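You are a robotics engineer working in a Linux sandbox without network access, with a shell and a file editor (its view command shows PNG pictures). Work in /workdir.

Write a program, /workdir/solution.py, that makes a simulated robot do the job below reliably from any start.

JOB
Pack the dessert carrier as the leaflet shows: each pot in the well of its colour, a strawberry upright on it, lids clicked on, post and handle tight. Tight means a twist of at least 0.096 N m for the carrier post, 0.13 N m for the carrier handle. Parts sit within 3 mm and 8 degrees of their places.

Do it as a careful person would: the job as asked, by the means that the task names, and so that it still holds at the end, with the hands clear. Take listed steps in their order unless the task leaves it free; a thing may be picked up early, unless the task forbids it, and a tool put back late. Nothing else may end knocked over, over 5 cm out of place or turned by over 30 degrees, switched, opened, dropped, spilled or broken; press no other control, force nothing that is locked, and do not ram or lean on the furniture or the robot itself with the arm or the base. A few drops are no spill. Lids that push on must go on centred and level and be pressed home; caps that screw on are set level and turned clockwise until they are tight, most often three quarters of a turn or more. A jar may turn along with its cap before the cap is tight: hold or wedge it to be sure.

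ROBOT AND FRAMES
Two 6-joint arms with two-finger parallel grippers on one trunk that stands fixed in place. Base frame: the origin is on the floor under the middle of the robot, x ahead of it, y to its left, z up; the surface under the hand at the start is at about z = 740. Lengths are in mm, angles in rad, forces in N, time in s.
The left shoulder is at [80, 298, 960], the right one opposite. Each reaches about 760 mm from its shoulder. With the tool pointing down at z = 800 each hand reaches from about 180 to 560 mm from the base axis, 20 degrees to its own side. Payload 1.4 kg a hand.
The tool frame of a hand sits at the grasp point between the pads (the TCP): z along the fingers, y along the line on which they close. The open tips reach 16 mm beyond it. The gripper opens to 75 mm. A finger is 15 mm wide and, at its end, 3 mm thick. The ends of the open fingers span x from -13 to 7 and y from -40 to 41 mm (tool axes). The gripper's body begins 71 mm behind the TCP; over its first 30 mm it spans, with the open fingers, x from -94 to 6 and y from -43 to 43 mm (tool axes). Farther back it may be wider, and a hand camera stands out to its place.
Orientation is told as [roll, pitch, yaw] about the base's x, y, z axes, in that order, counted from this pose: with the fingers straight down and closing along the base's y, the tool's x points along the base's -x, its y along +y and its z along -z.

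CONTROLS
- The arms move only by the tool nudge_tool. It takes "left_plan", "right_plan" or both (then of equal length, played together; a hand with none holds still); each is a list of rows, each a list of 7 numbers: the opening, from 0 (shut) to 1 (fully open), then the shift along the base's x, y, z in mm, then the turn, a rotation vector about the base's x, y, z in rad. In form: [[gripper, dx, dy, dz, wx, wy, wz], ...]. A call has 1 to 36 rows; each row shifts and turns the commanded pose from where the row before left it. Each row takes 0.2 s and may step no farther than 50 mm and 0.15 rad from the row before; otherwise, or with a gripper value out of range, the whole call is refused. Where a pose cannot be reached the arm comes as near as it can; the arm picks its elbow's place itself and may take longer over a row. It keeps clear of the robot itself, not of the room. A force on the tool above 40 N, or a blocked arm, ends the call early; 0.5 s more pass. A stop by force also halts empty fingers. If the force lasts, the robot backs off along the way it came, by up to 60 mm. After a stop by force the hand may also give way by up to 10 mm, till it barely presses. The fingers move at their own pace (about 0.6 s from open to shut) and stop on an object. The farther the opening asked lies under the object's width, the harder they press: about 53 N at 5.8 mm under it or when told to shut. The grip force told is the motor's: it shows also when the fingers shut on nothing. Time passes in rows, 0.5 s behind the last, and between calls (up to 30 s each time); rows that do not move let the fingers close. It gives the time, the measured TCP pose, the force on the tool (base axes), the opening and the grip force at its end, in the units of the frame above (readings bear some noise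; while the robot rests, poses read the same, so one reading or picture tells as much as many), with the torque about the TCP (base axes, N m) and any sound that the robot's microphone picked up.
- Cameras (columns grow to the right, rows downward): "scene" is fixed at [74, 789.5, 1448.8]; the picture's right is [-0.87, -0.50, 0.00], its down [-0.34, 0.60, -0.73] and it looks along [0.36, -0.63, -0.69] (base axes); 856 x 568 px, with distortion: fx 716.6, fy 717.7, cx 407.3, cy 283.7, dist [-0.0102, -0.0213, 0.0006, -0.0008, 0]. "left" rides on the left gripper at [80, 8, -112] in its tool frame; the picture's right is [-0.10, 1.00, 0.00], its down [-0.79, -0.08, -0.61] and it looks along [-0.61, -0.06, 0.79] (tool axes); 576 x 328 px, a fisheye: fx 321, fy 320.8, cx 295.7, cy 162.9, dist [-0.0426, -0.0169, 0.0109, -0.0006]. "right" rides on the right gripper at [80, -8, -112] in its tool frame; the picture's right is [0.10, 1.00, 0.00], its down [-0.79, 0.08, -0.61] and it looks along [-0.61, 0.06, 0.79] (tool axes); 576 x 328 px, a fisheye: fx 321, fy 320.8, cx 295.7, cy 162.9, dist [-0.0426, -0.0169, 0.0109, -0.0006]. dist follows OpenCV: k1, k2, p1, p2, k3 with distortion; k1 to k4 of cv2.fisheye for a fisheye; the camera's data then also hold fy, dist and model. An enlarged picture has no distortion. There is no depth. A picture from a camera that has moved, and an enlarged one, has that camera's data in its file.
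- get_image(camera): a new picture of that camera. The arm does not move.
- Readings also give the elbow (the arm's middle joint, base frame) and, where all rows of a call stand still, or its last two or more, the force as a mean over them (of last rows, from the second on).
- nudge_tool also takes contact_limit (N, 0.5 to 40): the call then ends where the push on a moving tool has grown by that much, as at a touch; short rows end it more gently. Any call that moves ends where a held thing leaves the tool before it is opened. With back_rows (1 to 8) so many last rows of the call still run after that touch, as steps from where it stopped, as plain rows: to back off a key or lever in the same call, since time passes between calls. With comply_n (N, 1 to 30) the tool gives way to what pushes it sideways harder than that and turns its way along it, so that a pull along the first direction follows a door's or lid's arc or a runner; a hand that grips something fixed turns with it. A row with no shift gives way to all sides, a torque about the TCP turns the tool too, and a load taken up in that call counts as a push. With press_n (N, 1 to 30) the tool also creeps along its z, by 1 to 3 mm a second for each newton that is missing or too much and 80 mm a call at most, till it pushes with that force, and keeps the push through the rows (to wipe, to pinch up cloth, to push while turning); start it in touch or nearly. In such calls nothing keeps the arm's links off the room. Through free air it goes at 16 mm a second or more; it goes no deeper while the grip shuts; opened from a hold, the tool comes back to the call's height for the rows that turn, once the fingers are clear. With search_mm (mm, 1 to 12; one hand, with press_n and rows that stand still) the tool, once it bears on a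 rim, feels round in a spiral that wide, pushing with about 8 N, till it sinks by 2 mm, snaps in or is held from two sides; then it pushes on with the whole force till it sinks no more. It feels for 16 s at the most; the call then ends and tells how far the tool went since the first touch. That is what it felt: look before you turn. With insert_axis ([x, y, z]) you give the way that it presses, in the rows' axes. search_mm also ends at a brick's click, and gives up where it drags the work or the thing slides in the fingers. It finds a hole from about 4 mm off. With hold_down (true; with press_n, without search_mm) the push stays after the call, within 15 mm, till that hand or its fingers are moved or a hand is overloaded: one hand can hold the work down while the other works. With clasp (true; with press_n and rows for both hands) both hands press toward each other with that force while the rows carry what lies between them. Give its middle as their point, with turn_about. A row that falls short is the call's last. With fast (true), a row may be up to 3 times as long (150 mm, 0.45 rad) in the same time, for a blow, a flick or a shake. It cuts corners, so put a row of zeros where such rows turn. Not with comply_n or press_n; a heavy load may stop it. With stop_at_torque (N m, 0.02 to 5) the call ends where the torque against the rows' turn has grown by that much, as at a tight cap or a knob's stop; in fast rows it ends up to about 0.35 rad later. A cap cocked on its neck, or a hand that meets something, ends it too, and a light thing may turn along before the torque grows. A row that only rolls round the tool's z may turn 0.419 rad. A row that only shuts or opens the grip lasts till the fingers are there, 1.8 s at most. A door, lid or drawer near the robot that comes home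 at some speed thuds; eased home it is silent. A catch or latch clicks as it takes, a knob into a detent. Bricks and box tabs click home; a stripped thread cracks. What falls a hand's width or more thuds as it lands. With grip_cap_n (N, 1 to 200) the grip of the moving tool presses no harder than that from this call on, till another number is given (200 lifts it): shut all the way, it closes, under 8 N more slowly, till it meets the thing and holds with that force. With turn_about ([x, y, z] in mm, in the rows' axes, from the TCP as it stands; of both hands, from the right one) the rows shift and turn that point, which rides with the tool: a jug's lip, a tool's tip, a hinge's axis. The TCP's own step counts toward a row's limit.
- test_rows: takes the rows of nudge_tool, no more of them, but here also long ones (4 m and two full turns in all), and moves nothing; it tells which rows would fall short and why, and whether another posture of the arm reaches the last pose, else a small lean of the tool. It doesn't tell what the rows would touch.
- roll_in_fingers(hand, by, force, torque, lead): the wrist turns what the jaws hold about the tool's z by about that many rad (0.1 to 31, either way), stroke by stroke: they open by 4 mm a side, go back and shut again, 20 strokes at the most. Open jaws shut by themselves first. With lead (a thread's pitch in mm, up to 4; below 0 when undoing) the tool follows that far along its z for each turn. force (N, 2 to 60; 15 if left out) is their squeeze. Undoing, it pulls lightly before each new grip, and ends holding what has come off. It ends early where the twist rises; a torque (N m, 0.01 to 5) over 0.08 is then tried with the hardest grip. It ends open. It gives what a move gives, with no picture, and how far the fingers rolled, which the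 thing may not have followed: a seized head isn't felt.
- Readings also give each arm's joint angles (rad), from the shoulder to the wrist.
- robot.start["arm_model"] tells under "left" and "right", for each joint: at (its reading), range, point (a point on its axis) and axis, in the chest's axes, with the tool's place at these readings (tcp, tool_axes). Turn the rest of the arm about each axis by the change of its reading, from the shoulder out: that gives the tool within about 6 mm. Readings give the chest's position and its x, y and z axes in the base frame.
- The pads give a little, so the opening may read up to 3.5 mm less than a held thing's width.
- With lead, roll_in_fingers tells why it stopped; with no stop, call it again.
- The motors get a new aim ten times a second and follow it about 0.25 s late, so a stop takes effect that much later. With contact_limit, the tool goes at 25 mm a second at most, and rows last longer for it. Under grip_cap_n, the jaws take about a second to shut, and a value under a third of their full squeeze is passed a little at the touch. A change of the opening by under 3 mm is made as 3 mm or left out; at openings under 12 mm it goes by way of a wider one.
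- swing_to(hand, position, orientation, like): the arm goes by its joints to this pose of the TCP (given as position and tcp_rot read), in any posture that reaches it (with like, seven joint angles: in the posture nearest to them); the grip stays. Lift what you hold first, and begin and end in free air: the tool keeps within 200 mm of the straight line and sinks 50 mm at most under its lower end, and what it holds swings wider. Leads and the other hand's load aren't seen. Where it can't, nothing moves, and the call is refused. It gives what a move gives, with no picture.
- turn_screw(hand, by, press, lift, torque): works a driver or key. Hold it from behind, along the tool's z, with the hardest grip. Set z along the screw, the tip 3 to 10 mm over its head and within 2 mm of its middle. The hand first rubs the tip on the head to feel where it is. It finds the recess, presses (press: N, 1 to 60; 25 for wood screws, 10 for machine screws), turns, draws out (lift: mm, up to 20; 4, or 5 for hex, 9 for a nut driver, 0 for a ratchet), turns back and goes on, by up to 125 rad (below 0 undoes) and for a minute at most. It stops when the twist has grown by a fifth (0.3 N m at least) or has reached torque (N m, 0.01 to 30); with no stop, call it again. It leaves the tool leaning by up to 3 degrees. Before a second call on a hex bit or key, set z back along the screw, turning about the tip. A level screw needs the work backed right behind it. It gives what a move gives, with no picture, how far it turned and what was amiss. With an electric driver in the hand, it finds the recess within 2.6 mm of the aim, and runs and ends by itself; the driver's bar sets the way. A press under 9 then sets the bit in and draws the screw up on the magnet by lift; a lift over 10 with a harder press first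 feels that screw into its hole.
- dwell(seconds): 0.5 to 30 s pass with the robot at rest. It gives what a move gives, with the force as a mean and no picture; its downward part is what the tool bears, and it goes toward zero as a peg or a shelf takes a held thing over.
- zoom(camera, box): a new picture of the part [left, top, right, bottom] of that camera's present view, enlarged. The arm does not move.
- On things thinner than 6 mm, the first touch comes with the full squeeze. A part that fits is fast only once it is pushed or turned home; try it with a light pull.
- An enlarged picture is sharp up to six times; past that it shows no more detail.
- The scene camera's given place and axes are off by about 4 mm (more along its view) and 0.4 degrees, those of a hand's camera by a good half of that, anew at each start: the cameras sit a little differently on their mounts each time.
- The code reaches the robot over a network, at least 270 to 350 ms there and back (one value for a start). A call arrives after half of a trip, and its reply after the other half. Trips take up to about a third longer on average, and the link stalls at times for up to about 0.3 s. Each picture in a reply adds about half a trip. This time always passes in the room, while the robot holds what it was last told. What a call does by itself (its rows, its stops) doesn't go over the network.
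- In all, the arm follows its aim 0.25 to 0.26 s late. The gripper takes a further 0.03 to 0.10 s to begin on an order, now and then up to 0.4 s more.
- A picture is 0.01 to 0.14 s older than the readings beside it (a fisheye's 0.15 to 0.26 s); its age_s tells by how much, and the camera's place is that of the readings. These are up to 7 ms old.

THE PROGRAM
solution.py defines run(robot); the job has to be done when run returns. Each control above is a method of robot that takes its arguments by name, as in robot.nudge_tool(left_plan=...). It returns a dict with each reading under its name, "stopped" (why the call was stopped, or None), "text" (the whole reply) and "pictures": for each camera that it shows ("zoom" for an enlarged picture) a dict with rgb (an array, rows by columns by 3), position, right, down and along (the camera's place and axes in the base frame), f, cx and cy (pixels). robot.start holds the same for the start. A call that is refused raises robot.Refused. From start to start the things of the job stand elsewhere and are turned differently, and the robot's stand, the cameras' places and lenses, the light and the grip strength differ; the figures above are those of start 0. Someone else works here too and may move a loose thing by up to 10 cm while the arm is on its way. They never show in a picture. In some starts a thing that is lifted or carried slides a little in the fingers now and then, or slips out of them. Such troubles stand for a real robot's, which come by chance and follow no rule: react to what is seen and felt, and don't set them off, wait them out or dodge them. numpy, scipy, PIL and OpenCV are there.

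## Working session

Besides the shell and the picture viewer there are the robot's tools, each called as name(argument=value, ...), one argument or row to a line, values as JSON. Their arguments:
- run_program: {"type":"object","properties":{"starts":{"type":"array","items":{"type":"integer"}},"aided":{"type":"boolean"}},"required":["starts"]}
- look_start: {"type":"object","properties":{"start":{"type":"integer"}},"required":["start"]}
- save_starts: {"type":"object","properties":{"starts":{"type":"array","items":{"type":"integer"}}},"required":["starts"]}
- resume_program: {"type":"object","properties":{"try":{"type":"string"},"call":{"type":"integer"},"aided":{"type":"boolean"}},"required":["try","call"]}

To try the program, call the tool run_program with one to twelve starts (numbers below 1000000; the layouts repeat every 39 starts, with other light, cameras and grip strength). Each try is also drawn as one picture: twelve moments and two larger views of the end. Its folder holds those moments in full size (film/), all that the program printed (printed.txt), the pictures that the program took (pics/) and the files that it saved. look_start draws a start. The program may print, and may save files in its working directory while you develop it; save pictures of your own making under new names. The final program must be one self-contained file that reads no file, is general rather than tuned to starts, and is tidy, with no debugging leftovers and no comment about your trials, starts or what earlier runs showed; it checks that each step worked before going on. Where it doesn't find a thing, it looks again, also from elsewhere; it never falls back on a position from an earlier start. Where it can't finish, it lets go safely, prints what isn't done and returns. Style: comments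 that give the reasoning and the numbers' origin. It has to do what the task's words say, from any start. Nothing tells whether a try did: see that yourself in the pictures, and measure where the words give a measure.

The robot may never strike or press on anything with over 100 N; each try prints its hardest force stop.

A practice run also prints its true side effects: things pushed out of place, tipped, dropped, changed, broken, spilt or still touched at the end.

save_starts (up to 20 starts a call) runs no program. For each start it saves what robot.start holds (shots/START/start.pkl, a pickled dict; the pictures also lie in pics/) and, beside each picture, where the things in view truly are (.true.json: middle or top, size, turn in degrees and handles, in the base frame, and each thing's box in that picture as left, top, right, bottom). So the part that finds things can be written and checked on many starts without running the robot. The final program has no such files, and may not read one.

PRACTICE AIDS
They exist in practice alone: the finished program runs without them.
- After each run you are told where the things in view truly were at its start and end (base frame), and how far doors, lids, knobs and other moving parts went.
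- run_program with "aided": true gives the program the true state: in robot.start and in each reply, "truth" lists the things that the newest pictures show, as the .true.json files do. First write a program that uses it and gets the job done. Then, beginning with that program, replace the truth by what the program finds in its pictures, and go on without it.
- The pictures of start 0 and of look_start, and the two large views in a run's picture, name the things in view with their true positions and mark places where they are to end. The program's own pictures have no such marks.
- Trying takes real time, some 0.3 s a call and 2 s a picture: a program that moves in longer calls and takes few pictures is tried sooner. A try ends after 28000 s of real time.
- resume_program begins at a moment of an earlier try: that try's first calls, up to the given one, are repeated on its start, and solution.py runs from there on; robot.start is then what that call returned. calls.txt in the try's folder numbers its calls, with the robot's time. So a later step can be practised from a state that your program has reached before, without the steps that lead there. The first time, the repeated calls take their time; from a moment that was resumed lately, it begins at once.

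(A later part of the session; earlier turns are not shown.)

```bash
cd /workdir && cat src/d_things.py src/e_world.py
```

```text
# -------------------------------------------------------------------- things

GRID_STEP = 4.0
GRID = np.stack(np.meshgrid(np.arange(100, 860, GRID_STEP), np.arange(-800, 800, GRID_STEP), indexing="ij"), -1)


def ground(view, names, height):
    """The share of some colours over the grid, taken to lie at a height above the table, and where it is in view."""
    if height not in view.grids:
        uv = view.project(np.dstack([GRID, np.full(GRID.shape[:2], TABLE + height)])).astype(np.float32)
        near = norm(GRID - view.frame[:2, 3]) < 1.9 * (view.frame[2, 3] - TABLE - height)  # not at a grazing angle
        view.grids[height] = uv, (view.visible(uv) & near).astype(np.float32)
    uv, seen = view.grids[height]
    return cv2.remap(view.share(names).astype(np.float32), uv, None, cv2.INTER_LINEAR) * seen, seen


def average(image, kernel):
    return cv2.filter2D(image, -1, kernel, borderType=cv2.BORDER_CONSTANT)


def around(reach):
    steps = np.arange(-int(reach / GRID_STEP), int(reach / GRID_STEP) + 1) * GRID_STEP
    return np.stack(np.meshgrid(steps, steps, indexing="ij"), -1)


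def ring(inner, outer):
    return lambda at: (norm(at) >= inner) & (norm(at) <= outer)


def patch(half_x, half_y, x=0, y=0):
    return lambda at: (abs(at - (x, y)) <= (half_x, half_y)).all(-1)


def border(half_x, half_y, width):
    return lambda at: patch(half_x + width, half_y + width)(at) & ~patch(half_x, half_y)(at)


class Kind:
    """A kind of thing. Its frame is in the middle of its underside, z up as it stands when packed.

    bodies give its outline and solids what it hides. marks are (height, region, colours, weight):
    the weighted shares of colours in regions of level planes add up to about 1 where it stands.
    """

    def __init__(self, name, number, radius, height, bodies, marks, solids=None, period=None, rests=np.eye(4)):
        self.name, self.number, self.radius, self.height = name, number, radius, height
        self.bodies, self.marks, self.period, self.rests, self.kernels = bodies, marks, period, rests, None
        self.solids = solids or [Body(lathe([(radius, 0), (radius, height)]))]

    def spot(self, view, least=0.5):
        """The places in a view that match the marks, best first."""
        maps = [ground(view, names, height) for height, _, names, _ in self.marks]
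        if (maps[0][0] > 0.5).sum() < 5:
            return []
        area = around(1.45 * self.radius + 28)
        yaws = np.linspace(0, self.period, int(self.period * self.radius / 12), endpoint=False) if self.period else [0.0]
        # A first, rough score over all yaws at once picks the places worth a closer look.
        if self.kernels is None:
            self.kernels = np.array([[region(area @ rot(yaw * UP)[:2, :2]) for _, region, _, _ in self.marks]
                                     for yaw in yaws], np.float32)
            self.kernels /= self.kernels.sum((2, 3), keepdims=True)
        rough, found = self.score(maps, self.kernels.mean(0)), []
        for _ in range(self.number + 1):
            cell = np.array(np.unravel_index(rough.argmax(), rough.shape))
            if rough[tuple(cell)] < (0.1 if self.period else least):
                break
            rough[norm(GRID - GRID[tuple(cell)]) < max(1.5 * self.radius, 30)] = 0
            slack = int(self.radius / 3 / GRID_STEP) if self.period else 0
            window, near = (tuple(slice(max(c - reach, 0), c + reach + 1) for c in cell)
                            for reach in (len(area) // 2 + slack, slack))
            scores, part = np.zeros((len(yaws), *rough.shape), np.float32), [(a[window], b[window]) for a, b in maps]
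            for score, kernels in zip(scores, self.kernels):
                score[window] = self.score(part, kernels)
            scores = scores[(slice(None), *near)]
            k, row, column = np.unravel_index(scores.argmax(), scores.shape)
            if scores.max() > least:
                found.append((float(scores.max()), upright(*GRID[near][row, column], yaw=yaws[k]) @ self.rests))
        return sorted(found, key=lambda one: -one[0])

    def score(self, maps, kernels):
        return sum(mark[3] * average(share, kernel) / np.maximum(average(seen, kernel), 0.6)
                   for (share, seen), mark, kernel in zip(maps, self.marks, kernels))


# Sizes in mm, measured in close pictures.
PLATE_HALF, PLATE_TOP, RING_TOP, STUD_TOP = 95.0, 16.0, 28.3, 28.0
WELLS = np.array([(47.35, 47.35, PLATE_TOP), (-47.35, 47.35, PLATE_TOP), (-47.35, -47.35, PLATE_TOP), (47.35, -47.35, PLATE_TOP)])
FLUFF_TOP, POST_SHOULDER, BOARD_TOP, MAT_TOP, PEG_OFFSET = 51.5, 93.0, 8.0, 6.0, 75.0
STEM, BAR_MIDDLE = 26.5, 35.2

RING_COLOURS = FLAVOURS + ("floor",)
WOOD, METAL, GLOOM = ("wood", "yellow"), ("white", "grey", "black", "brown"), ("black", "grey")
RINGS = [Body(lathe([(32.95, 0), (32.95, 11.7), (32.35, 12.3)], well), RING_COLOURS, ("white",), 48) for well in WELLS]
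HOLES = [Hole(lathe([(27.8, 0), (27.8, 9.4), (30.8, 12.3)], well), ("white",), RING_COLOURS, 36) for well in WELLS]
PLATE = Body(rounded_box((PLATE_HALF, PLATE_HALF, 8), 3.4, (0, 0, 8)), ("white",), ("table",), 80)


def on_rings(at):
    return abs(norm(abs(at) - WELLS[0, :2]) - 30) < 5


BASE = Kind("base", 1, 95, RING_TOP, [PLATE] + RINGS + HOLES,
            [(20, on_rings, RING_COLOURS, 0.7), (20, lambda at: patch(92, 92)(at) & ~on_rings(at), ("white",), 0.6),
             (20, lambda at: patch(92, 92)(at) & ~on_rings(at), RING_COLOURS + ("table", "wood"), -0.6),
             (20, border(100, 100, 10), ("white",), -0.3)], [PLATE] + RINGS, np.pi / 2)
POTS = {colour: Kind(colour + " pot", 1, 27, 60, [Body(lathe([(24.9, FLUFF_TOP)]), (colour,), faint=True)],
                     [(50, ring(0, 23), (colour,), 0.85), (28, ring(0, 20), (colour,), 0.3),
                      (50, ring(29, 40), (colour,), -0.5), (0, ring(50, 55), (colour,), -0.7)])
        for colour in FLAVOURS}
PACK = Kind("cool pack", 1, 27, 68,
            [Body(lathe([(24, 0), (27.1, 3), (27.1, 65.2), (24, 68.3)]), ("blue",), count=70),
             Hole(lathe([(9.7, 68.3)]), None, ("blue",), 24, faint=True)],
            [(66, ring(12, 25), ("blue",), 0.6), (4, ring(0, 24), ("blue",), 0.5), (66, ring(30, 40), ("blue",), -0.4)])
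BERRY = Kind("strawberry", 4, 14, 30,
             [Body(lathe([(6, 0), (12, 4.5), (13.6, 10.5), (12.3, 17.6), (7.9, 24.5), (2, 30)]), ("red",), count=40)],
             [(14, ring(0, 11), ("red",), 1.0), (14, ring(22, 32), ("red", "pink", "white"), -1.0)])
LID = Kind("lid", 4, 30.5, 38,
           [Body(lathe([(31, 0), (31, 8), (30, 9)]), ("white",)), Hole(lathe([(28.4, 0), (23.8, 7.7)]), None, ("white",), 36)],
           [(7, ring(24, 30), ("white",), 1.2), (7, ring(0, 18), ("white",), -0.6), (7, ring(35, 42), ("white",), -0.6)],
           [Body(lathe([(30.5, 0), (30.5, 9)])), Body(lathe([(25, 9), (24, 30), (12, 38)]))])
DISC = Kind("keeper disc", 1, 82, 18,
            [Body(lathe([(82.4, 0), (82.4, 3.5)]), WOOD, count=90), Body(lathe([(16, 17.5)]), WOOD, count=30, faint=True),
             Hole(lathe([(4.3, 17.5)]), None, WOOD, 12, faint=True)],
            [(4, ring(50, 80), WOOD, 1.0), (4, ring(86, 104), WOOD, -1.5)],
            [Body(lathe([(82, 0), (82, 4)])), Body(lathe([(16, 4), (16, 18)]))])
BOARD = Kind("board", 1, 100, BOARD_TOP, [Body(rounded_box((100, 35, 4), 1.2, (0, 0, 4)), ("green",), ("table",), 70)],
             [(6, patch(98, 33), ("green",), 1.2), (6, border(103, 38, 12), ("green",), -1.0)], period=np.pi)
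BOARD.solids = BOARD.bodies + [Body(lathe([(4, 8), (4, 22)], (x, 0, 0))) for x in (-PEG_OFFSET, PEG_OFFSET)]
POST = Kind("post", 1, 9, 121,
            [Body(lathe([(3.7, 100), (3.7, 120), (3, 121)]), METAL, count=30, faint=True),
             Body(lathe([(7.6, 0), (9, 1.5), (9, 91.5), (7.6, POST_SHOULDER)]), count=60)],
            [(8, ring(10, 22), ("green",), 0.55), (124, ring(0, 4), METAL, 0.25), (113, ring(0, 4), METAL, 0.25),
             (101, ring(0, 8), METAL, 0.35), (116, ring(17, 22), METAL, -0.5)],
            [Body(lathe([(9, 0), (9, POST_SHOULDER)])), Body(lathe([(4, POST_SHOULDER), (4, 121)]))],
            rests=pose((0, 0, BOARD_TOP)))
HANDLE_BODIES = [Body(rounded_box((36.3, 10.1, 8.8), 6, (0, 0, BAR_MIDDLE)), GLOOM), Body(lathe([(10.9, 0), (10.9, STEM)]), GLOOM, count=36)]
HANDLE = Kind("handle", 1, 36, 44, HANDLE_BODIES,
              [(11, patch(33, 7, 0, 10), GLOOM, 0.7), (11, patch(8, 10, 0, -12), GLOOM, 0.4),
               (11, border(44, 30, 10), GLOOM, -0.9), (11, lambda at: patch(9, 9, 28, -18)(at * np.sign(at[..., :1]) ** [1, 0]), GLOOM, -0.3)],
              HANDLE_BODIES, 2 * np.pi, pose((0, -24, 11), rot([-np.radians(93), 0, 0])))
KINDS = [BOARD, POST, PACK, *POTS.values(), BERRY, LID, DISC, HANDLE]

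# What makes a sighting: the least score of the marks, and share and number of outline points found.
PROOF = {**dict.fromkeys(KINDS, (0.6, 0.45, 14)), **dict.fromkeys(POTS.values(), (0.72, 0.6, 20)),
         POST: (0.9, 0.52, 24), HANDLE: (0.6, 0.65, 30), BOARD: (0.6, 0.45, 42)}


def placed(bodies, frame):
    return [Body(apply(frame, body.points)) for body in bodies]


def locate(view, kind, frame, spread, reaches=(10, 5, 3, 2), screens=(), bodies=None):
    """Fit a thing's outline to a view, from a guess of its pose; screens are bodies, in the room, that may hide it."""
    bodies = bodies or kind.bodies
    screens = placed(screens, inv(frame)) + (bodies if kind in (HANDLE, POST) else [])
    to_camera = inv(view.frame)
    fit = Fit(lambda x: [(view, to_camera @ nudged(frame, x), bodies, screens)], np.zeros(6), spread, reaches)
    fit.frame = nudged(frame, fit.x)
    return fit


# --------------------------------------------------------------- calibration

def calibrate(arms, base):
    """Fit both arms' error models to all the sightings of the base; gives its pose."""
    size = len(ERROR_SPREAD)
    data = [[np.array(column) for column in zip(*arm.sightings)] for arm in arms]

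    def residuals(x):
        place, out = upright(*x[-3:-1], yaw=x[-1]), [x[:-3]]
        for k, arm in enumerate(arms):
            if arm.sightings:
                q, in_camera, whiten = data[k]
                seen = arm.tool(q, x[k * size:(k + 1) * size] * ERROR_SPREAD) @ arm.mount @ in_camera
                miss = np.c_[(seen - place)[:, :3, 3], rotvec(seen[:, :3, :3] @ place[:3, :3].T)]
                out.append(np.einsum("nij,nj->ni", whiten, miss).ravel())
        return np.concatenate(out)

    first = np.r_[np.ravel([arm.errors / ERROR_SPREAD for arm in arms]), base[:2, 3], yaw_of(base)]
    x = least_squares(residuals, first, loss="soft_l1", f_scale=2.0, x_scale="jac", max_nfev=15).x
    for k, arm in enumerate(arms):
        arm.errors = x[k * size:(k + 1) * size] * ERROR_SPREAD
    return upright(*x[-3:-1], yaw=x[-1])


def note_sighting(view, frame, cover):
    """Keep a sighting of the base; joint play adds about 0.8 mm and 3 mrad to the fit's own doubt."""
    whiten = np.linalg.inv(np.linalg.cholesky(cover + np.diag([0.8, 0.8, 0.6, 0.003, 0.003, 0.003]) ** 2))
    view.arm.sightings.append((view.q, inv(view.frame) @ frame, whiten))


# ----------------------------------------------------------------- obstacles

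# The plate on which the robot's arms stand, 150 mm over the table.
ROBOT_PLATE = Body(rounded_box((115, 418, 75), 1, (56, 0, 815)))


def column(body):
    """An upright prism, with a rounded rectangle for its ground plan, that holds the body."""
    flat = body.points[:, :2].astype(np.float32)
    centre, size, degrees = cv2.minAreaRect(flat)
    spare = size[0] * size[1] - cv2.contourArea(cv2.convexHull(flat))
    corner = min(np.sqrt(max(spare, 0) / (4 - np.pi)), min(size) / 2)
    return np.array(centre), rot(np.radians(degrees) * UP)[:2, :2], np.array(size) / 2 - corner, corner, body.points[:, 2].max()


def beside(points, column):
    """How far points (x, y) lie outside a column's ground plan."""
    centre, axes, half, corner, _ = column
    local = abs((points - centre) @ axes) - half
    return norm(np.maximum(local, 0)) + np.minimum(local.max(-1), 0) - corner


def clearance(frames, points, columns, enough=30.0):
    """For each pose of the tool: how near its points come to the columns, or to the table."""
    points = points @ np.swapaxes(frames[..., :3, :3], -1, -2) + frames[..., None, :3, 3]
    x, y, z = np.moveaxis(points, -1, 0)
    least = np.minimum(3 * (z - TABLE), enough)  # the table's height is known better than the places of things
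    for one in columns:
        reach = norm(one[2]) + one[3] + enough
        near = (z < one[4] + enough) & (abs(x - one[0][0]) < reach) & (abs(y - one[0][1]) < reach)
        if near.any():
            side, over = beside(points[near, :2], one), z[near] - one[4]
            least[near] = np.minimum(least[near], np.where(np.minimum(side, over) > 0, np.hypot(side, over), np.maximum(side, over)))
    return least.min(-1)


def box_points(low, high, step):
    grid = np.stack(np.meshgrid(*(np.linspace(a, b, int((b - a) / step) + 2) for a, b in zip(low, high))), -1).reshape(-1, 3)
    return grid[((grid == low) | (grid == high)).any(1)]


def hand_points(opening):
    """Points on the fingers, the gripper's body, the wrist, and the camera with its bracket."""
    fingers = [a + share * (b - a) for side in (1, -1) for a, b in itertools.pairwise(finger(opening, side))
               for share in np.linspace(0, 1, int((a[0, 2] - b[0, 2]) / 9) + 1, endpoint=False)]
    fingers = np.array(fingers)
    return np.vstack([fingers.reshape(-1, 3), (fingers[:, :2] + fingers[:, 2:]).reshape(-1, 3) / 2,
                      box_points((-94, -45, -105), (8, 45, -66), 18), box_points((-84, -40, -200), (-4, 40, -130), 45),
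                      box_points((8, -14, -112), (58, 14, -92), 20), box_points((56, -30, -136), (104, 30, -88), 17)])


# ----------------------------------------------------------------- the world

class Thing:
    """A thing on the table, as far as the pictures bear it out, or in a hand, or packed."""

    def __init__(self, kind, frame, doubt):
        self.kind, self.frame, self.doubt, self.trust, self.view = kind, frame, doubt, 0.0, None
        self.grip, self.hold = None, None  # while it is held: how, and its pose in the tool's frame
        self.seat = None  # its pose in the base's frame, once it is packed

    def solids(self):
        return placed(self.kind.solids, self.frame)

    def middle(self):
        return apply(self.frame, UP * self.kind.height / 2)


class World:
    """Where everything is."""

    def __init__(self, robot):
        self.robot, self.arms = robot, [Arm(robot, name) for name in ("left", "right")]
        self.base = None
        self.sighted, self.packed = [], []
        self.bare = np.zeros(GRID.shape[:2], np.float32)  # where bare table has been seen

    def wanted(self, kind):
        """How many things of a kind should be lying on the table."""
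        taken = self.packed + [arm.held for arm in self.arms if arm.held]
        return kind.number - sum(thing.kind is kind for thing in taken)

    def loose(self, *kinds):
        """The best attested things on the table."""
        return [thing for kind in kinds or KINDS for thing in
                sorted((one for one in self.sighted if one.kind is kind), key=lambda one: -one.trust)[:self.wanted(kind)]]

    def solids(self, without=()):
        things = self.loose() + self.packed + ([self.base] if self.base else [])
        return [body for thing in things if thing not in without for body in thing.solids()]

    def columns(self, without=()):
        return [column(body) for body in self.solids(without) + [ROBOT_PLATE]]

    def screens(self, view, point, reach, without=()):
        """The solids that may hide something within reach of a point."""
        eye, found = view.frame[:3, 3], []
        held = view.arm.held
        solids = self.solids(without) + ([] if held in (None, *without) else placed(held.kind.solids, view.arm.tool(view.q) @ held.hold))
        for body in solids:
            middle = body.points.mean(0)
            share = (middle - eye) @ (point - eye) / norm(point - eye) ** 2
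            if 0 < share < 1 and norm(eye + share * (point - eye) - middle) < reach + norm(body.points - middle).max():
                found.append(body)
        return found

    def move_base(self, frame):
        self.base.frame = frame
        for thing in self.packed:
            thing.frame = frame @ thing.seat

    def note_bare(self, view):
        self.bare = np.maximum(self.bare, ground(view, ("table",), 0)[0])

    def table_top(self):
        """The bare table on the grid, without stray patches of its colour."""
        _, labels, stats, _ = cv2.connectedComponentsWithStats((self.bare > 0.5).astype(np.uint8))
        return (labels > 0) & (stats[labels, cv2.CC_STAT_AREA] > 0.1 * (labels > 0).sum())

    def observe(self, view, kinds=KINDS):
        """Bring the map of loose things up to date with a view."""
        self.note_bare(view)
        eye, plate = view.frame[:3, 3], column(self.base.solids()[0])
        table = GRID[self.table_top()].astype(np.float32)
        for kind in filter(self.wanted, kinds):
            for score, frame in kind.spot(view, PROOF[kind][0]):
                if not within(table, frame[None, :2, 3])[0] or (kind in POTS.values() and beside(frame[:2, 3], plate) < 10):
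                    continue
                known = [one for one in self.sighted if one.kind is kind and norm(one.frame[:2, 3] - frame[:2, 3]) < 26 + 0.3 * kind.radius]
                if kind is BERRY:
                    frame = shifted(frame, self.onto_mat(view, frame))
                screens = self.screens(view, apply(frame, UP * kind.height / 2), kind.radius, known)
                fit = locate(view, kind, frame, [6, 6, 1.5, 0.005, 0.005, 0.1 if kind.period else 1e-6], (6, 4, 2.5), screens)
                if fit.support > PROOF[kind][1] and fit.count >= PROOF[kind][2]:
                    ray = fit.frame[:3, 3] - eye
                    doubt = 0.01 * norm(ray) ** 2 / abs(ray[2]) * np.sqrt(sum(body.count for body in kind.bodies) / fit.count)
                    self.merge(known[0] if known else None, Thing(kind, fit.frame, doubt), view)
            for thing in [one for one in self.sighted if one.kind is kind and one.view is not view]:
                middle = thing.middle()
                rim = middle + lathe([(kind.radius + 10, 0)])[::9]
                if (norm(middle - eye) < 480 and view.visible(view.project(rim)).all()
                        and not any(body.covers(eye, rim).any() for body in self.screens(view, middle, kind.radius, [thing]))):
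                    thing.trust -= 1.5
                    if thing.trust <= 0:
                        self.sighted.remove(thing)

    def merge(self, known, seen, view):
        if known is None:
            known = seen
            self.sighted.append(seen)
        else:
            step = gap(seen.frame, known.frame)
            if seen.kind.period:
                step[5] = wrap(step[5], seen.kind.period)
            # The nearer picture counts for much more, since its errors are not independent of the others'.
            share = known.doubt ** 4 / (known.doubt ** 4 + seen.doubt ** 4)
            known.frame, known.doubt = nudged(known.frame, share * step), min(known.doubt, seen.doubt)
        known.trust, known.view, known.latest = min(known.trust + 1, 2.5), view, seen.frame

    @staticmethod
    def onto_mat(view, frame):
        """The shift, along the line of sight, for a strawberry that turns out to stand on the dark mat."""
        ray = view.frame[:3, 3] - frame[:3, 3]
        shift = ray * MAT_TOP / ray[2]
        uv = view.project(frame[:3, 3] + shift + lathe([(18, 0)]))
        dark, table = (view.sample(view.share(names), uv).mean() for names in (GLOOM, ("table",)))
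        return shift * (dark > table)
```

```bash
cd /workdir && cat src/f_hands.py
```

```text
# ------------------------------------------------------------------ handling

class Grip(NamedTuple):
    """How a kind of thing is held, in mm and N."""
    low: float      # the finger tips' height over its underside
    depth: float    # the tool's z at which its axis crosses the pads
    width: float
    opening: float  # of the fingers on their way to it
    force: float


GRIPS = {BASE: Grip(18.5, 10, 8, 30, 200), POST: Grip(70, 3, 18, 44, 30), PACK: Grip(51, 4, 54, 75, 30),
         **dict.fromkeys(POTS.values(), Grip(32, 4, 54, 75, 20)), BERRY: Grip(4.5, 9.5, 27, 48, 4),
         LID: Grip(2.5, 11, 61, 75, 12), DISC: Grip(6.5, 9, 32, 56, 40), HANDLE: Grip(27, 7, 20, 42, 30)}
LEANS = np.array([-0.2, 0.0, 0.13, 0.26, 0.4, 0.55, 0.7, 0.87])
YAWS = np.linspace(-np.pi, np.pi, 36, endpoint=False)
LOOK_BACK = 70.0  # from this far back along the fingers the camera sees all of a thing and what is round it
# Lookouts (azimuth, reach, lean, turn) that cover an arm's half of the table, and others for a second look.
LOOKOUTS = [(0.75, 200), (0.4, 330, 0.22), (-0.15, 340, 0.22), (-0.05, 190), (-0.75, 250)]
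OTHER_LOOKOUTS = [(0.0, 190, 0, 1.3), (0.3, 200, 0, -1.5), (1.2, 260), (0.9, 380, 0.2, -1.0), (0.1, 400, 0.2, 1.0),
                  (-0.2, 400, 0.2, -1.0), (-0.7, 400, 0.25), (-0.9, 330, 0.1, 1.2)]
BLOCKED = 100.0  # a cost that rules a pose out


def grasp(grip, yaw, lean):
    """The tool's pose in the frame of an upright thing."""
    axes = hand_axes(yaw, lean)
    tips = finger(0, 1)[0] @ axes.T
    return pose(-axes @ [2.0, 0, grip.depth] * [1, 1, 0] + UP * (grip.low - tips[:, 2].min()), axes)


def grasps(grip, yaws=YAWS):
    return np.array([[grasp(grip, yaw, lean) for yaw in yaws] for lean in LEANS])


def backed(tool, distance):
    return tool @ pose((0, 0, -distance))


def raised(tools, height):
    return pose(UP * height) @ tools


def load_points(kind, hold):
    return apply(hold, np.vstack([body.points[::4] for body in kind.solids]))


class Hands(World):
    """Planning, and moving things from place to place."""

    def rate(self, arm, tools, opening, columns, way):
        """The cost of working at each of some poses; way(tools) lists the poses on the way there."""
        path = np.stack([tools, *way(tools)], -3)
        q = arm.solve(path)
        room = arm.room(q).min(-1)
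        cost, fine = np.full(room.shape, BLOCKED), room > 0
        if fine.any():
            clear = clearance(path[fine], hand_points(opening), columns).min(-1)
            cost[fine] = (np.where(clear > 2.5, (np.maximum(16 - clear, 0) / 7) ** 2, BLOCKED)
                          + (np.maximum(0.3 - room[fine], 0) / 0.25) ** 2 + 0.15 * q[fine][:, 0, ROLL] ** 2)
        return cost

    def rate_pick(self, arm, thing, tools, grip=None):
        return self.rate(arm, tools, (grip or GRIPS[thing.kind]).opening, self.columns([thing]),
                         lambda t: [backed(t, LOOK_BACK / 2), backed(t, LOOK_BACK), raised(t, 35)])

    def rate_put(self, arm, thing, tools, entry):
        return self.rate(arm, tools, (thing.grip or GRIPS[thing.kind]).width + 9, self.columns([thing]),
                         lambda t: [backed(t, 25), backed(t, 50), raised(t, entry / 2), raised(t, entry + 12)])

    def travel(self, arm, goal, speed=46.0):
        """Go to a pose, rising on the way as far as it takes to stay clear of everything."""
        start, columns, best = arm.tool(), self.columns([arm.held]), None
        points = hand_points(max(arm.opening, arm.width))
        if arm.held:
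            points = np.vstack([points, load_points(arm.held.kind, arm.held.hold)])
        for height in (0, 830, 865, 900, 940, 980, 1020):
            up, over = arm.above(start, height), arm.above(goal, height)
            legs = [arm.line(start, up), arm.sweep(arm.solve(up), arm.solve(over)), arm.line(over, goal)]
            frames = arm.tool(np.vstack(legs))
            clear, gone = clearance(frames, points, columns), np.r_[0, np.cumsum(norm(np.diff(frames[:, :3, 3], axis=0)))]
            # Close quarters at either end can't be helped; away from the ends the hand needs 26 mm.
            short = (np.minimum(26, np.minimum(clear[0] + 0.12 * gone, clear[-1] + 0.12 * (gone[-1] - gone))) - clear).max()
            if best is None or short < best[0] - 1:
                best = short, legs
            if short < 3:
                break
        say("travel", arm.name, height, round(best[0], 1), goal[:3, 3])  # DEV
        arm.parked = False
        if not arm.glide(*best[1], speed=speed):
            raise Trouble(f"the {arm.name} arm was stopped on its way: {arm.reply['stopped']}")

    def lookout(self, arm, azimuth, reach, lean=0.0, turn=0.0):
        """A pose high over the table; azimuth and turn count outward from straight ahead."""
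        return pose(arm.root * [1, 1, 0] + reach * heading(-arm.side * azimuth) + 1020 * UP,
                    hand_axes(-arm.side * (azimuth + turn), lean))

    def park(self, *arms):
        for arm in arms:
            if not arm.parked:
                self.travel(arm, self.lookout(arm, 0.5, 220))
                arm.parked = True

    def use(self, arm):
        self.park(*(other for other in self.arms if other is not arm))

    # -- finding things

    def scan(self, arm, places):
        self.use(arm)
        views = []
        for place in places:
            self.travel(arm, self.lookout(arm, *place))
            views.append(arm.look())
        return views

    def survey(self):
        """Look the table over, calibrate cameras and arms on the base, and map the things."""
        for arm in self.arms:
            arm.opening = OPEN
        views = []
        for arm in self.arms:
            views += self.scan(arm, LOOKOUTS)
            arm.calibrate_mount(views[-len(LOOKOUTS):][1:4])
        spotted = self.spot_base(views)
        for arm in self.arms * (not spotted):
            views += self.scan(arm, OTHER_LOOKOUTS)
        spotted = spotted or self.spot_base(views)
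        if not spotted:
            raise Trouble("the carrier base is not to be seen")
        self.base = Thing(BASE, max(spotted, key=lambda one: one[0])[1], 0)
        for _, frame, view in spotted:
            self.calibrate_on(view, frame)
        self.base.frame = calibrate(self.arms, self.base.frame)
        for arm in self.arms:
            self.use(arm)
            for turn, height, lean in ((-1.1, 1050, 0.3), (0, 1020, 0.25), (1.1, 1050, 0.3), (0, 1080, 0.0)):
                goal = self.eyeing(arm, self.base.frame[:3, 3], turn, height, lean)
                if goal is not None:
                    self.travel(arm, goal)
                    views.append(arm.look())
                    self.calibrate_on(views[-1], self.base.frame)
                    self.base.frame = calibrate(self.arms, self.base.frame)
        for view in views:
            view.frame, view.grids = view.arm.tool(view.q) @ view.arm.mount, {}
            self.note_bare(view)
        for view in views:
            keep("survey", view)  # DEV
            self.observe(view)
        self.views = views
        say("world", [(t.kind.name[:4], *map(int, t.frame[:3, 3]), t.trust) for t in self.sighted], self.base.frame[:2, 3])  # DEV

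    def eyeing(self, arm, point, turn, height, lean):
        """A pose with the camera at a height and a point in clear view; None if there is none within reach."""
        azimuth = np.arctan2(*(point - arm.root)[1::-1])
        for more in np.arange(0, 0.8, 0.1):
            axes = hand_axes(azimuth + turn * (1 - more), lean + more)
            ray = axes @ [-0.35, 0, 1]  # passes between the picture's edge and the finger tips
            tool = pose(point + ray * (height - point[2]) / ray[2] - axes @ arm.mount[:3, 3], axes)
            if arm.room(arm.solve(tool)) > 0 and clearance(tool, hand_points(OPEN), self.columns()) > 25 and tool[2, 3] > 880:
                return tool
        return None

    @staticmethod
    def spot_base(views):
        for view in views:
            view.frame, view.grids = view.arm.tool(view.q) @ view.arm.mount, {}
        return [(*found, view) for view in views for found in BASE.spot(view, 0.6)[:1]]

    def calibrate_on(self, view, guess):
        if norm(guess[:2, 3] - self.base.frame[:2, 3]) < 80:
            yaw = yaw_of(self.base.frame)
            guess = upright(*guess[:2, 3], yaw=yaw + wrap(yaw_of(guess) - yaw, BASE.period))
            fit = locate(view, BASE, guess, [20] * 3 + [0.15] * 3, (12, 8, 5, 3, 2))
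            say("cal", view.arm.name, round(fit.support, 2), fit.count, gap(fit.frame, self.base.frame) * DEG)  # DEV
            if fit.support > 0.5 and fit.count > 100:
                note_sighting(view, fit.frame, fit.cover)

    def search(self, kind):
        """Look round, and then from elsewhere, until a thing of this kind is seen."""
        for places in (LOOKOUTS, OTHER_LOOKOUTS):
            for arm in sorted(self.arms, key=lambda one: one.parked):
                for place in places:
                    if self.loose(kind):
                        return
                    self.observe(*self.scan(arm, [place]))
        if not self.loose(kind):
            raise Trouble(f"no {kind.name} is to be seen")

    def sight_base(self, view):
        """The base's pose as this very view has it, so that the arm's errors cancel in what is aimed at it."""
        held = view.arm.held
        screens = [body for thing in self.packed for body in thing.solids()]
        screens += placed(held.kind.solids, view.arm.tool(view.q) @ held.hold) if held else []
        fit = locate(view, BASE, self.base.frame, [4, 4, 3, 0.008, 0.008, 0.03], (10, 5, 3, 2), screens)
        say("base", round(fit.support, 2), fit.count, fit.x * DEG, np.sqrt(np.diag(fit.cover)) * DEG)  # DEV
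        keep("base", view, fit.frame, [(t.kind.name, t.seat) for t in self.packed], held and (held.kind.name, held.hold))  # DEV
        if fit.support < 0.45 or fit.count < 30:
            raise Trouble("the carrier base is not where it was")
        self.move_base(upright(*fit.frame[:2, 3], yaw=yaw_of(fit.frame)))
        return fit.frame

    def sight_held(self, view):
        """Measure how the thing sits in the hand: the pads centre it, but it may shift and tip between them."""
        thing, tool = view.arm.held, view.arm.tool(view.q)
        to_camera = inv(view.arm.mount)
        screens = thing.kind.bodies if thing.kind in (HANDLE, POST) else []

        def hold(x):
            return nudged(pose(), x) @ thing.hold

        fit = Fit(lambda x: [(view, to_camera @ hold(x), thing.kind.bodies, screens)], np.zeros(6),
                  [2, 0.6, 2, 0.01, 0.03, 0.01], (10, 5, 3, 2))
        say("held", thing.kind.name, round(fit.support, 2), fit.count, fit.x * DEG, np.sqrt(np.diag(fit.cover)) * DEG)  # DEV
        if fit.support > 0.4:
            thing.hold = hold(fit.x)

    # -- taking and putting

    def take(self, arm, thing, shape, grip=None):
        """Take hold of a thing at the tool pose `shape` in its frame; False if it is not where it was thought."""
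        grip = grip or GRIPS[thing.kind]
        self.use(arm)
        arm.opening = grip.opening
        planned = thing.frame
        self.travel(arm, backed(planned @ shape, LOOK_BACK))
        view = arm.look()
        keep("hover " + thing.kind.name, view, thing.frame)  # DEV
        if thing is self.base:
            self.sight_base(view)
        else:
            self.observe(view)
            if thing.view is not view:
                self.sighted = [one for one in self.sighted if one is not thing]
                return False
            thing.frame = thing.latest
        say("hover", thing.kind.name, gap(thing.frame, planned) * DEG)  # DEV
        if norm(gap(thing.frame, planned)[:2]) > 12:
            return False
        for back in (22, 0):
            goal = backed(thing.frame @ shape, back)
            self.move(arm, goal, 20)
            miss = arm.settle(goal, within=1.5, tilt=0.03, height=1.5)
            if back:
                view = arm.look()
                keep("near " + thing.kind.name, view, thing.frame)  # DEV
                fit = locate(view, thing.kind, thing.frame, [3, 3, 2, 0.005, 0.005, 0.03 if thing.kind.period else 1e-6], (8, 4, 2.5, 2),
                             self.screens(view, thing.middle(), thing.kind.radius, [thing]))
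                say("near", round(fit.support, 2), fit.count, fit.x * DEG, miss * DEG)  # DEV
                if fit.support < 0.35:
                    self.move(arm, backed(arm.tool(), LOOK_BACK - back), 20)
                    return False
                thing.frame = fit.frame
        if not self.close_on(arm, thing, grip):
            self.move(arm, backed(arm.tool(), LOOK_BACK), 20)
            return False
        self.sighted = [one for one in self.sighted if one is not thing]
        return True

    @staticmethod
    def close_on(arm, thing, grip):
        """Shut the fingers on a thing; if it is not between them, open them again."""
        arm.rest()
        arm.grip(0, grip.force)
        thing.hold = inv(arm.tool()) @ thing.frame
        off = apply(thing.hold, UP * np.clip(inv(thing.hold)[2, 3] - 8, 0, thing.kind.height))[1]
        say("grip", thing.kind.name, arm.width, arm.squeeze, round(off, 1), thing.hold[:3, 3])  # DEV
        if not -7 < arm.width - grip.width < 4:
            arm.grip(grip.opening)
            return False
        thing.hold[1, 3] -= off  # the pads have centred it
        arm.held, thing.grip = thing, grip
        return True

    def move(self, arm, goal, speed):
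        if not arm.glide(arm.line(arm.tool(), goal), speed=speed):
            raise Trouble(f"the {arm.name} arm was stopped: {arm.reply['stopped']}")

    def lift(self, arm, height=30):
        self.move(arm, raised(arm.tool(), height), 12)
        self.check_hold(arm)

    def check_hold(self, arm):
        if arm.width < arm.held.grip.width - 7:
            raise Trouble(f"the {arm.held.kind.name} slipped out")

    def put_poses(self, thing, target, yaws=YAWS):
        return np.array([target @ upright(0, 0, 0, yaw) @ inv(thing.hold) for yaw in yaws])

    def lower(self, arm, target, entry, force=2.0):
        """Bring the held thing down to a pose, lining it up on the way to `entry` mm above it."""
        point, goal = arm.held.hold[:3, 3], target @ inv(arm.held.hold)

        def miss():
            return apply(arm.tool(), point) - target[:3, 3]

        if miss()[2] > entry + 13:
            self.move(arm, raised(goal, entry + 12), 14)
        for height in (7.5, 3.5, 2.5, 2.0):
            if height > 3 or norm(miss()[:2]) > 0.7:
                arm.follow(np.linspace(arm.q, arm.sink(raised(goal, min(entry + height, miss()[2] - 0.5)), point), 3)[1:])
            say("sink", miss())  # DEV
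        path = [arm.sink(raised(goal, height), point) for height in np.linspace(miss()[2], -1, int(entry / 5) + 4)[1:]]
        push = np.outer(np.arange(len(path)) >= len(path) - 2, arm.push(path[-1], force, point))
        if not arm.follow(np.array(path), False, push):
            raise Trouble(f"the {arm.held.kind.name} met something on its way down")
        say("lower", gap(arm.tool() @ arm.held.hold, target) * DEG, arm.force)  # DEV
        return miss()[2]

    def let_go(self, arm, back=50):
        thing, arm.held = arm.held, None
        thing.frame = arm.tool() @ thing.hold
        arm.rest()
        arm.grip(min(arm.width + 11, OPEN))
        self.move(arm, backed(arm.tool(), back), 16)
        return thing

    def free_places(self, radius, avoid=()):
        """Grid points where the table is bare and nothing stands within a radius."""
        free = cv2.distanceTransform(self.table_top().astype(np.uint8), cv2.DIST_L2, 5) * GRID_STEP > radius + 6
        for one in self.columns() + list(avoid):
            free &= beside(GRID, one) > radius + 24
        return GRID[free]

    def put_down(self, arm, towards=None, avoid=(), yaws=YAWS):
        """Set the held thing on a free part of the table, within easy reach of an arm."""
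        thing = arm.held
        places = self.free_places(thing.kind.radius, avoid)
        reach = [norm(places - one.root[:2]) for one in (arm, towards or arm)]
        cost = abs(reach[1] - 380) + 2 * np.maximum(reach[0] - 480, 0) + 0.2 * norm(places - arm.tool()[:2, 3])
        while len(places):
            place = places[cost.argmin()]
            target = upright(*place) @ pose(UP * thing.kind.rests[2, 3] * (thing.kind is HANDLE))
            tools = self.put_poses(thing, target, yaws)
            rates = self.rate_put(arm, thing, tools, 20)
            if rates.min() < 2.5:
                break
            far = norm(places - place) > 35
            places, cost = places[far], cost[far]
        else:
            raise Trouble(f"there is no room to put the {thing.kind.name} down")
        self.travel(arm, raised(tools[rates.argmin()], 22))
        self.check_hold(arm)
        self.sight_held(arm.look())
        self.lower(arm, target @ upright(0, 0, 0, yaws[rates.argmin()]), 1)
        self.let_go(arm)
        thing.frame, thing.trust, thing.doubt = upright(*thing.frame[:2, 3]), 2.5, 3
        self.sighted.append(thing)

    def fetch(self, kind, seat, entry, rate_put=None):
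        """Pick up a thing of a kind so that it can go to its seat; far ones are first brought nearer."""
        shapes = grasps(GRIPS[kind])
        for _ in range(8):
            self.search(kind)
            plans, target = [], self.base.frame @ seat
            puts = [(rate_put or self.rate_put)(arm, Thing(kind, target, 0), target @ shapes, entry).min(1)
                    + 8 * (LEANS - 0.26) ** 2 for arm in self.arms]
            for thing in self.loose(kind):
                for arm, put in zip(self.arms, puts):
                    pick = self.rate_pick(arm, thing, thing.frame @ shapes)
                    for direct, cost in ((True, pick + put[:, None]), (False, pick + 4 + min(map(min, puts)) + (LEANS[:, None] - 0.26) ** 2)):
                        plans.append((cost.min(), direct, thing, arm, np.unravel_index(cost.argmin(), cost.shape)))
            cost, direct, thing, arm, index = min(plans, key=lambda plan: plan[0])
            say("plan", kind.name, thing.frame[:3, 3], round(cost, 1), direct, arm.name, LEANS[index[0]], round(YAWS[index[1]], 2))  # DEV
            if cost >= BLOCKED:
                raise Trouble(f"the {kind.name} is out of reach")
            if self.take(arm, thing, shapes[index]):
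                self.lift(arm, 35)
                if direct:
                    return arm
                self.put_down(arm, self.arms[np.argmin(list(map(min, puts)))])
        raise Trouble(f"the {kind.name} could not be picked up")
```

```bash
cd /workdir && cat ex7.py log_tail.py dev.py dv.py
```

```text
def strokes(costs, length):
    """The cost of a clockwise stroke of so many steps of YAWS that begins at each yaw."""
    return np.max([np.roll(costs, k, axis=-1) for k in range(length + 1)], axis=0)

class Packer(Hands):
    def present(self, arm, seat, entry, yaw=None):
        thing=arm.held; target=self.base.frame@seat
        if yaw is None:
            costs=self.rate_put(arm,thing,self.put_poses(thing,target),entry); yaw=YAWS[costs.argmin()]; say('put',round(costs.min(),1),round(yaw,2))
        self.travel(arm,raised(self.put_poses(thing,target,[yaw])[0],entry+20)); self.check_hold(arm)
        view=arm.look(); self.sight_held(view)
        if thing.kind is not DISC: target=self.sight_base(view)@seat
        return target@upright(0,0,0,yaw)
    def done(self, arm, seat):
        thing=self.let_go(arm); view=arm.look(); thing.seat=seat; self.packed.append(thing)
        try: base=self.sight_base(view)
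        except Trouble: base=self.base.frame
        fit=locate(view,thing.kind,base@seat,[3,3,2,.03,.03,1e-6],(8,4,2.5,2),self.screens(view,thing.middle(),thing.kind.radius,[thing]))
        say('CHECK',thing.kind.name,round(fit.support,2),fit.count,gap(inv(base)@fit.frame,seat)*DEG); keep('check '+thing.kind.name,view,base,seat)
    def wells(self):
        out={}
        for view in self.views:
            for k,well in enumerate(WELLS):
                uv=view.project(apply(self.base.frame,lathe([(31.5,12)],well))); ok=view.visible(uv)
                for c in FLAVOURS: out[k,c]=out.get((k,c),0)+(view.sample(view.share((c,)),uv)*ok).sum()
        return max(itertools.permutations(FLAVOURS),key=lambda p:sum(out[k,c] for k,c in enumerate(p)))

def run(robot):
    W=Packer(robot); W.survey(); seat=pose(UP*PLATE_TOP); colours=W.wells(); say(colours)
    arm=W.fetch(POST,seat,12,lambda *a: strokes(W.rate_put(*a),12)); post=arm.held
    rates=W.rate_put(arm,post,W.put_poses(post,W.base.frame@seat),12)
    n=max(n for n in range(3,21) if strokes(rates,n).min()<2.2); yaw=YAWS[strokes(rates,n).argmin()]; sweep=n*np.pi/18; say('stroke',n,yaw)
    target=W.present(arm,seat,12,yaw); W.lower(arm,raised(target,4),8,4); total=0
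    def rep(tag,yaw): say(tag,round(np.degrees(total)),gap(arm.tool()@post.hold,target@upright(0,0,0,yaw))*DEG,'lag',(arm.command-arm.q)*1e3,'F',arm.force,'T',arm.torque,arm.width,arm.squeeze)
    k=0; last=0
    while last<3:
        z=(arm.tool()@post.hold)[2,3]-target[2,3]; parts=int(n/3+.5) if total>15 else 1
        for j in range(parts):
            Y=-np.linspace(j,j+1,int(sweep/parts/.12)+2)[1:]*sweep/parts; Q=arm.solve(raised(W.put_poses(post,target,Y),z-.3))
            arm.follow(Q,False,np.array([arm.push(q,2 if k else 4,post.hold[:3,3]) for q in Q])); total+=sweep/parts; rep(f'turn{k}',Y[-1])
        if k==0:
            G=arm.tool(); arm.follow(np.array([arm.q]*2),False,arm.push(arm.q,-5,post.hold[:3,3])); say('pull',gap(arm.tool(),G),arm.force)
            arm.glide(arm.line(arm.tool(),raised(G,6)),speed=4,free=False); say('pull2',gap(arm.tool(),G),arm.force)
        arm.rest(); arm.grip(34); k+=1
        last+=total>np.radians(1400)
        if last==3: break
        arm.glide(arm.solve(raised(W.put_poses(post,target,-np.linspace(1,0,13)*sweep),z)))
        target=W.sight_base(arm.look())@seat@upright(0,0,0,yaw)
        G=raised(target@inv(post.hold),z-.5); arm.settle(G,within=1.5); post.frame=raised(target,z-.5); W.close_on(arm,post,GRIPS[POST]._replace(force=(15,22,30)[last]))
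    W.done(arm,seat)
    arm=W.fetch(PACK,seat,121); W.lower(arm,W.present(arm,seat,121),93); W.done(arm,seat)
    for c,well in zip(colours,WELLS):
        seat=pose(well); arm=W.fetch(POTS[c],seat,14); W.lower(arm,W.present(arm,seat,14),12); W.done(arm,seat)
    for well in WELLS:
        seat=pose(well+UP*FLUFF_TOP); arm=W.fetch(BERRY,seat,8); W.lower(arm,W.present(arm,seat,8),1,0.5); W.done(arm,seat)
    for well in WELLS:
        seat=pose(well+UP*55); arm=W.fetch(LID,seat,28); target=W.present(arm,seat,28); W.lower(arm,raised(target,2),4); q=arm.q.copy(); lid=arm.held
        for F in(6,10,14,18,24):
            q=arm.sink(raised(target@inv(lid.hold),0),lid.hold[:3,3]); arm.follow([q,q],False,arm.push(q,F,lid.hold[:3,3])); say('press',F,gap(arm.tool()@lid.hold,target)*DEG,arm.force,arm.width)
            if 'click' in arm.reply['text']: break
        W.done(arm,seat)
    seat=pose(UP*109); arm=W.fetch(DISC,seat,28); W.lower(arm,W.present(arm,seat,28),28); W.done(arm,seat); W.park(*W.arms)


import pickle as _pk, time as _tm, traceback as _tb
np.set_printoptions(linewidth=200,suppress=True,precision=2)
class _Log:
    def __init__(s,r): s._r=r; s.start=r.start; s.Refused=r.Refused; s.L=[('start',{},r.start)]; s.f=open('dev.txt','w')
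    def __getattr__(s,n):
        f=getattr(s._r,n)
        def g(**k):
            r=f(**k); s.L.append((n,k,r))
            if r.get('stopped'): s.say('STOPPED',n,r['stopped'])
            for w in ('click','thud','crack'):
                if w in r.get('text',''): s.say('SOUND',w)
            return r
        return g
    def say(s,*a): print(len(s.L)-1,*a,file=s.f,flush=True)
DEG=np.array([1,1,1,57.3,57.3,57.3])
def keep(tag,v,*more): KEEP.append((f'{len(LOG.L)-1} '+tag,v.arm.name,v.picture,v.q,v.opening,v.arm.mount.copy(),v.arm.errors.copy(),v.arm.table,*more))
_run=run
def run(robot):
    global say,KEEP,LOG
    L=LOG=_Log(robot); say=L.say; KEEP=[]; t=_tm.time()
    try: _run(L)
    except Exception: say(_tb.format_exc()); print(_tb.format_exc()[-700:])
    finally:
        _pk.dump(L.L,open('log.pkl','wb')); _pk.dump(KEEP,open('keep.pkl','wb')); print('real',round(_tm.time()-t),'cpu',round(_tm.process_time()),'calls',len(L.L))
import glob,pickle,time,json,os,sys
exec(''.join(open(f).read() for f in sorted(glob.glob('/workdir/src/*.py'))))
np.set_printoptions(linewidth=200,suppress=True,precision=2)
COL=dict(table=(170,140,110),white=(255,255,255),black=(0,0,0),grey=(110,110,110),yellow=(0,255,255),pink=(200,150,255),purple=(200,0,160),brown=(20,60,120),red=(0,0,255),blue=(255,60,0),wood=(90,170,210),green=(80,200,80),floor=(0,120,255))
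def classimg(v): return sum(v.classes[k][...,None]*np.array(c) for k,c in COL.items()).astype(np.uint8)
def big(v,z=2): return cv2.resize(v.picture['rgb'][...,::-1].copy(),None,fx=z,fy=z,interpolation=cv2.INTER_CUBIC)
def dots(im,uv,z,col,r=12):
    for a in uv:
        if np.isfinite(a).all() and abs(a).max()<5000: cv2.circle(im,tuple(int(t) for t in((a+.5)*z-.5)*16),r,col,-1,cv2.LINE_AA,4)
def draw(f,z=2,k=0,im=None):
    v,fr=f.place(f.x)[k][:2]; im=big(v,z) if im is None else im
    for i,P,uv,n,c in f.seen:
        if i==k: dots(im,uv,z,(0,0,255),14); dots(im,v.pixels(apply(fr,P)),z,(0,255,0))
    return im
def sheet(ims,cols,path='/workdir/v/a.png'):
    h=max(i.shape[0] for i in ims); w=max(i.shape[1] for i in ims); ims=[np.pad(i,((0,h-i.shape[0]),(0,w-i.shape[1]),(0,0))) for i in ims]
    ims+=[ims[0]*0]*(-len(ims)%cols); cv2.imwrite(path,np.vstack([np.hstack(ims[i:i+cols]) for i in range(0,len(ims),cols)]))
class Still:
    class Refused(Exception): pass
    def __init__(s,st): s.start=st
    def get_image(s,camera): return s.start
def start(s): return pickle.load(open(f'/workdir/shots/{s}/start.pkl','rb'))
DEG=np.array([1,1,1,57.3,57.3,57.3])
def load(run,final=True):
    K=pickle.load(open(f'/workdir/runs/{run}/keep.pkl','rb')); st=pickle.load(open(f'/workdir/runs/{run}/log.pkl','rb'))[0][2]
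    tr=[k for k in K if k[0]=='truth']; arms={h:Arm(Still(st),h) for h in('left','right')}; V=[]
    for k in K:
        if k[0]=='truth': continue
        tag,h,p,q,w,M,e,tab=k[:8]; a=arms[h]; a.mount=M; a.errors=tr[0][3][h=='right'] if tr else e
        v=View(p,a.tool(q)@M); v.arm,v.q,v.opening,v.tag,v.tab,v.more=a,q,w,tag,tab,k[8:]; a.mask(v); V.append(v)
    return V,(tr[0] if tr else None)
def crop(v,P,r=70,z=3,im=None):
    u=v.project(np.array(P)).astype(int); im=big(v,z) if im is None else im; im=np.pad(im,((r*z*2,)*2,(r*z*2,)*2,(0,0))); u=u.clip(0,[575,327])
    return im[(u[1]+r)*z:(u[1]+3*r)*z,(u[0]+r)*z:(u[0]+3*r)*z]
def tagxy(v): return eval(v.tag[v.tag.index('['):])

def history(run,name):
    L=pickle.load(open(f'/workdir/runs/{run}/log.pkl','rb')); a=Arm(Still(L[0][2]),name); C=a.forward(a.q); H=[]
    for i,(n,k,r) in enumerate(L):
        if n=='swing_to' and k['hand']==name: C=pose(k['position'],Rotation.from_euler('xyz',k['orientation']).as_matrix()@DOWN_AXES)
        if n=='nudge_tool' and name+'_plan' in k:
            rows=[]
            for row in k[name+'_plan']: C=nudged(C,np.array(row[1:])); rows.append(a.backward(C))
            a.read(r); H.append((i,np.array(rows),a.q.copy(),a.width,a.force,a.torque))
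    return a,H
import json,pickle,numpy as np,cv2
def truth(s):
    T={}
    for c in ('scene','left','right'):
        for t in json.load(open(f'shots/{s}/pics/000_{c}.true.json'))['things']:
            T[(t['name'],tuple(t['centre']))]=t
    return list(T.values())
def start(s): return pickle.load(open(f'shots/{s}/start.pkl','rb'))
def proj(p,X):
    X=np.asarray(X,float)-np.array(p['position'])
    x,y,z=X@np.array(p['right']),X@np.array(p['down']),X@np.array(p['along'])
    m=p.get('model'); d=p.get('dist')
    if m=='fisheye':
        r=np.hypot(x,y); th=np.arctan2(r,z); t2=th*th
        k=th*(1+t2*(d[0]+t2*(d[1]+t2*(d[2]+t2*d[3]))))/np.maximum(r,1e-9); u,v=x*k,y*k
    else:
        u,v=x/z,y/z
        if m:
            r2=u*u+v*v; k=1+r2*(d[0]+r2*(d[1]+r2*d[4]))
            u,v=u*k+2*d[2]*u*v+d[3]*(r2+2*u*u),v*k+d[2]*(r2+2*v*v)+2*d[3]*u*v
    return np.stack([p['cx']+p['f']*u,p['cy']+p.get('fy',p['f'])*v],-1)
def top(p,z=740,x0=100,x1=950,y0=-800,y1=800,res=2.5):
    xs=np.arange(x1,x0,-res); ys=np.arange(y1,y0,-res)
    G=np.stack(list(np.meshgrid(xs,ys,indexing='ij'))+[np.full((len(xs),len(ys)),z)],-1)
    uv=proj(p,G).astype(np.float32)
    return cv2.remap(p['rgb'][...,::-1].copy(),uv[...,0],uv[...,1],cv2.INTER_LINEAR)
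```

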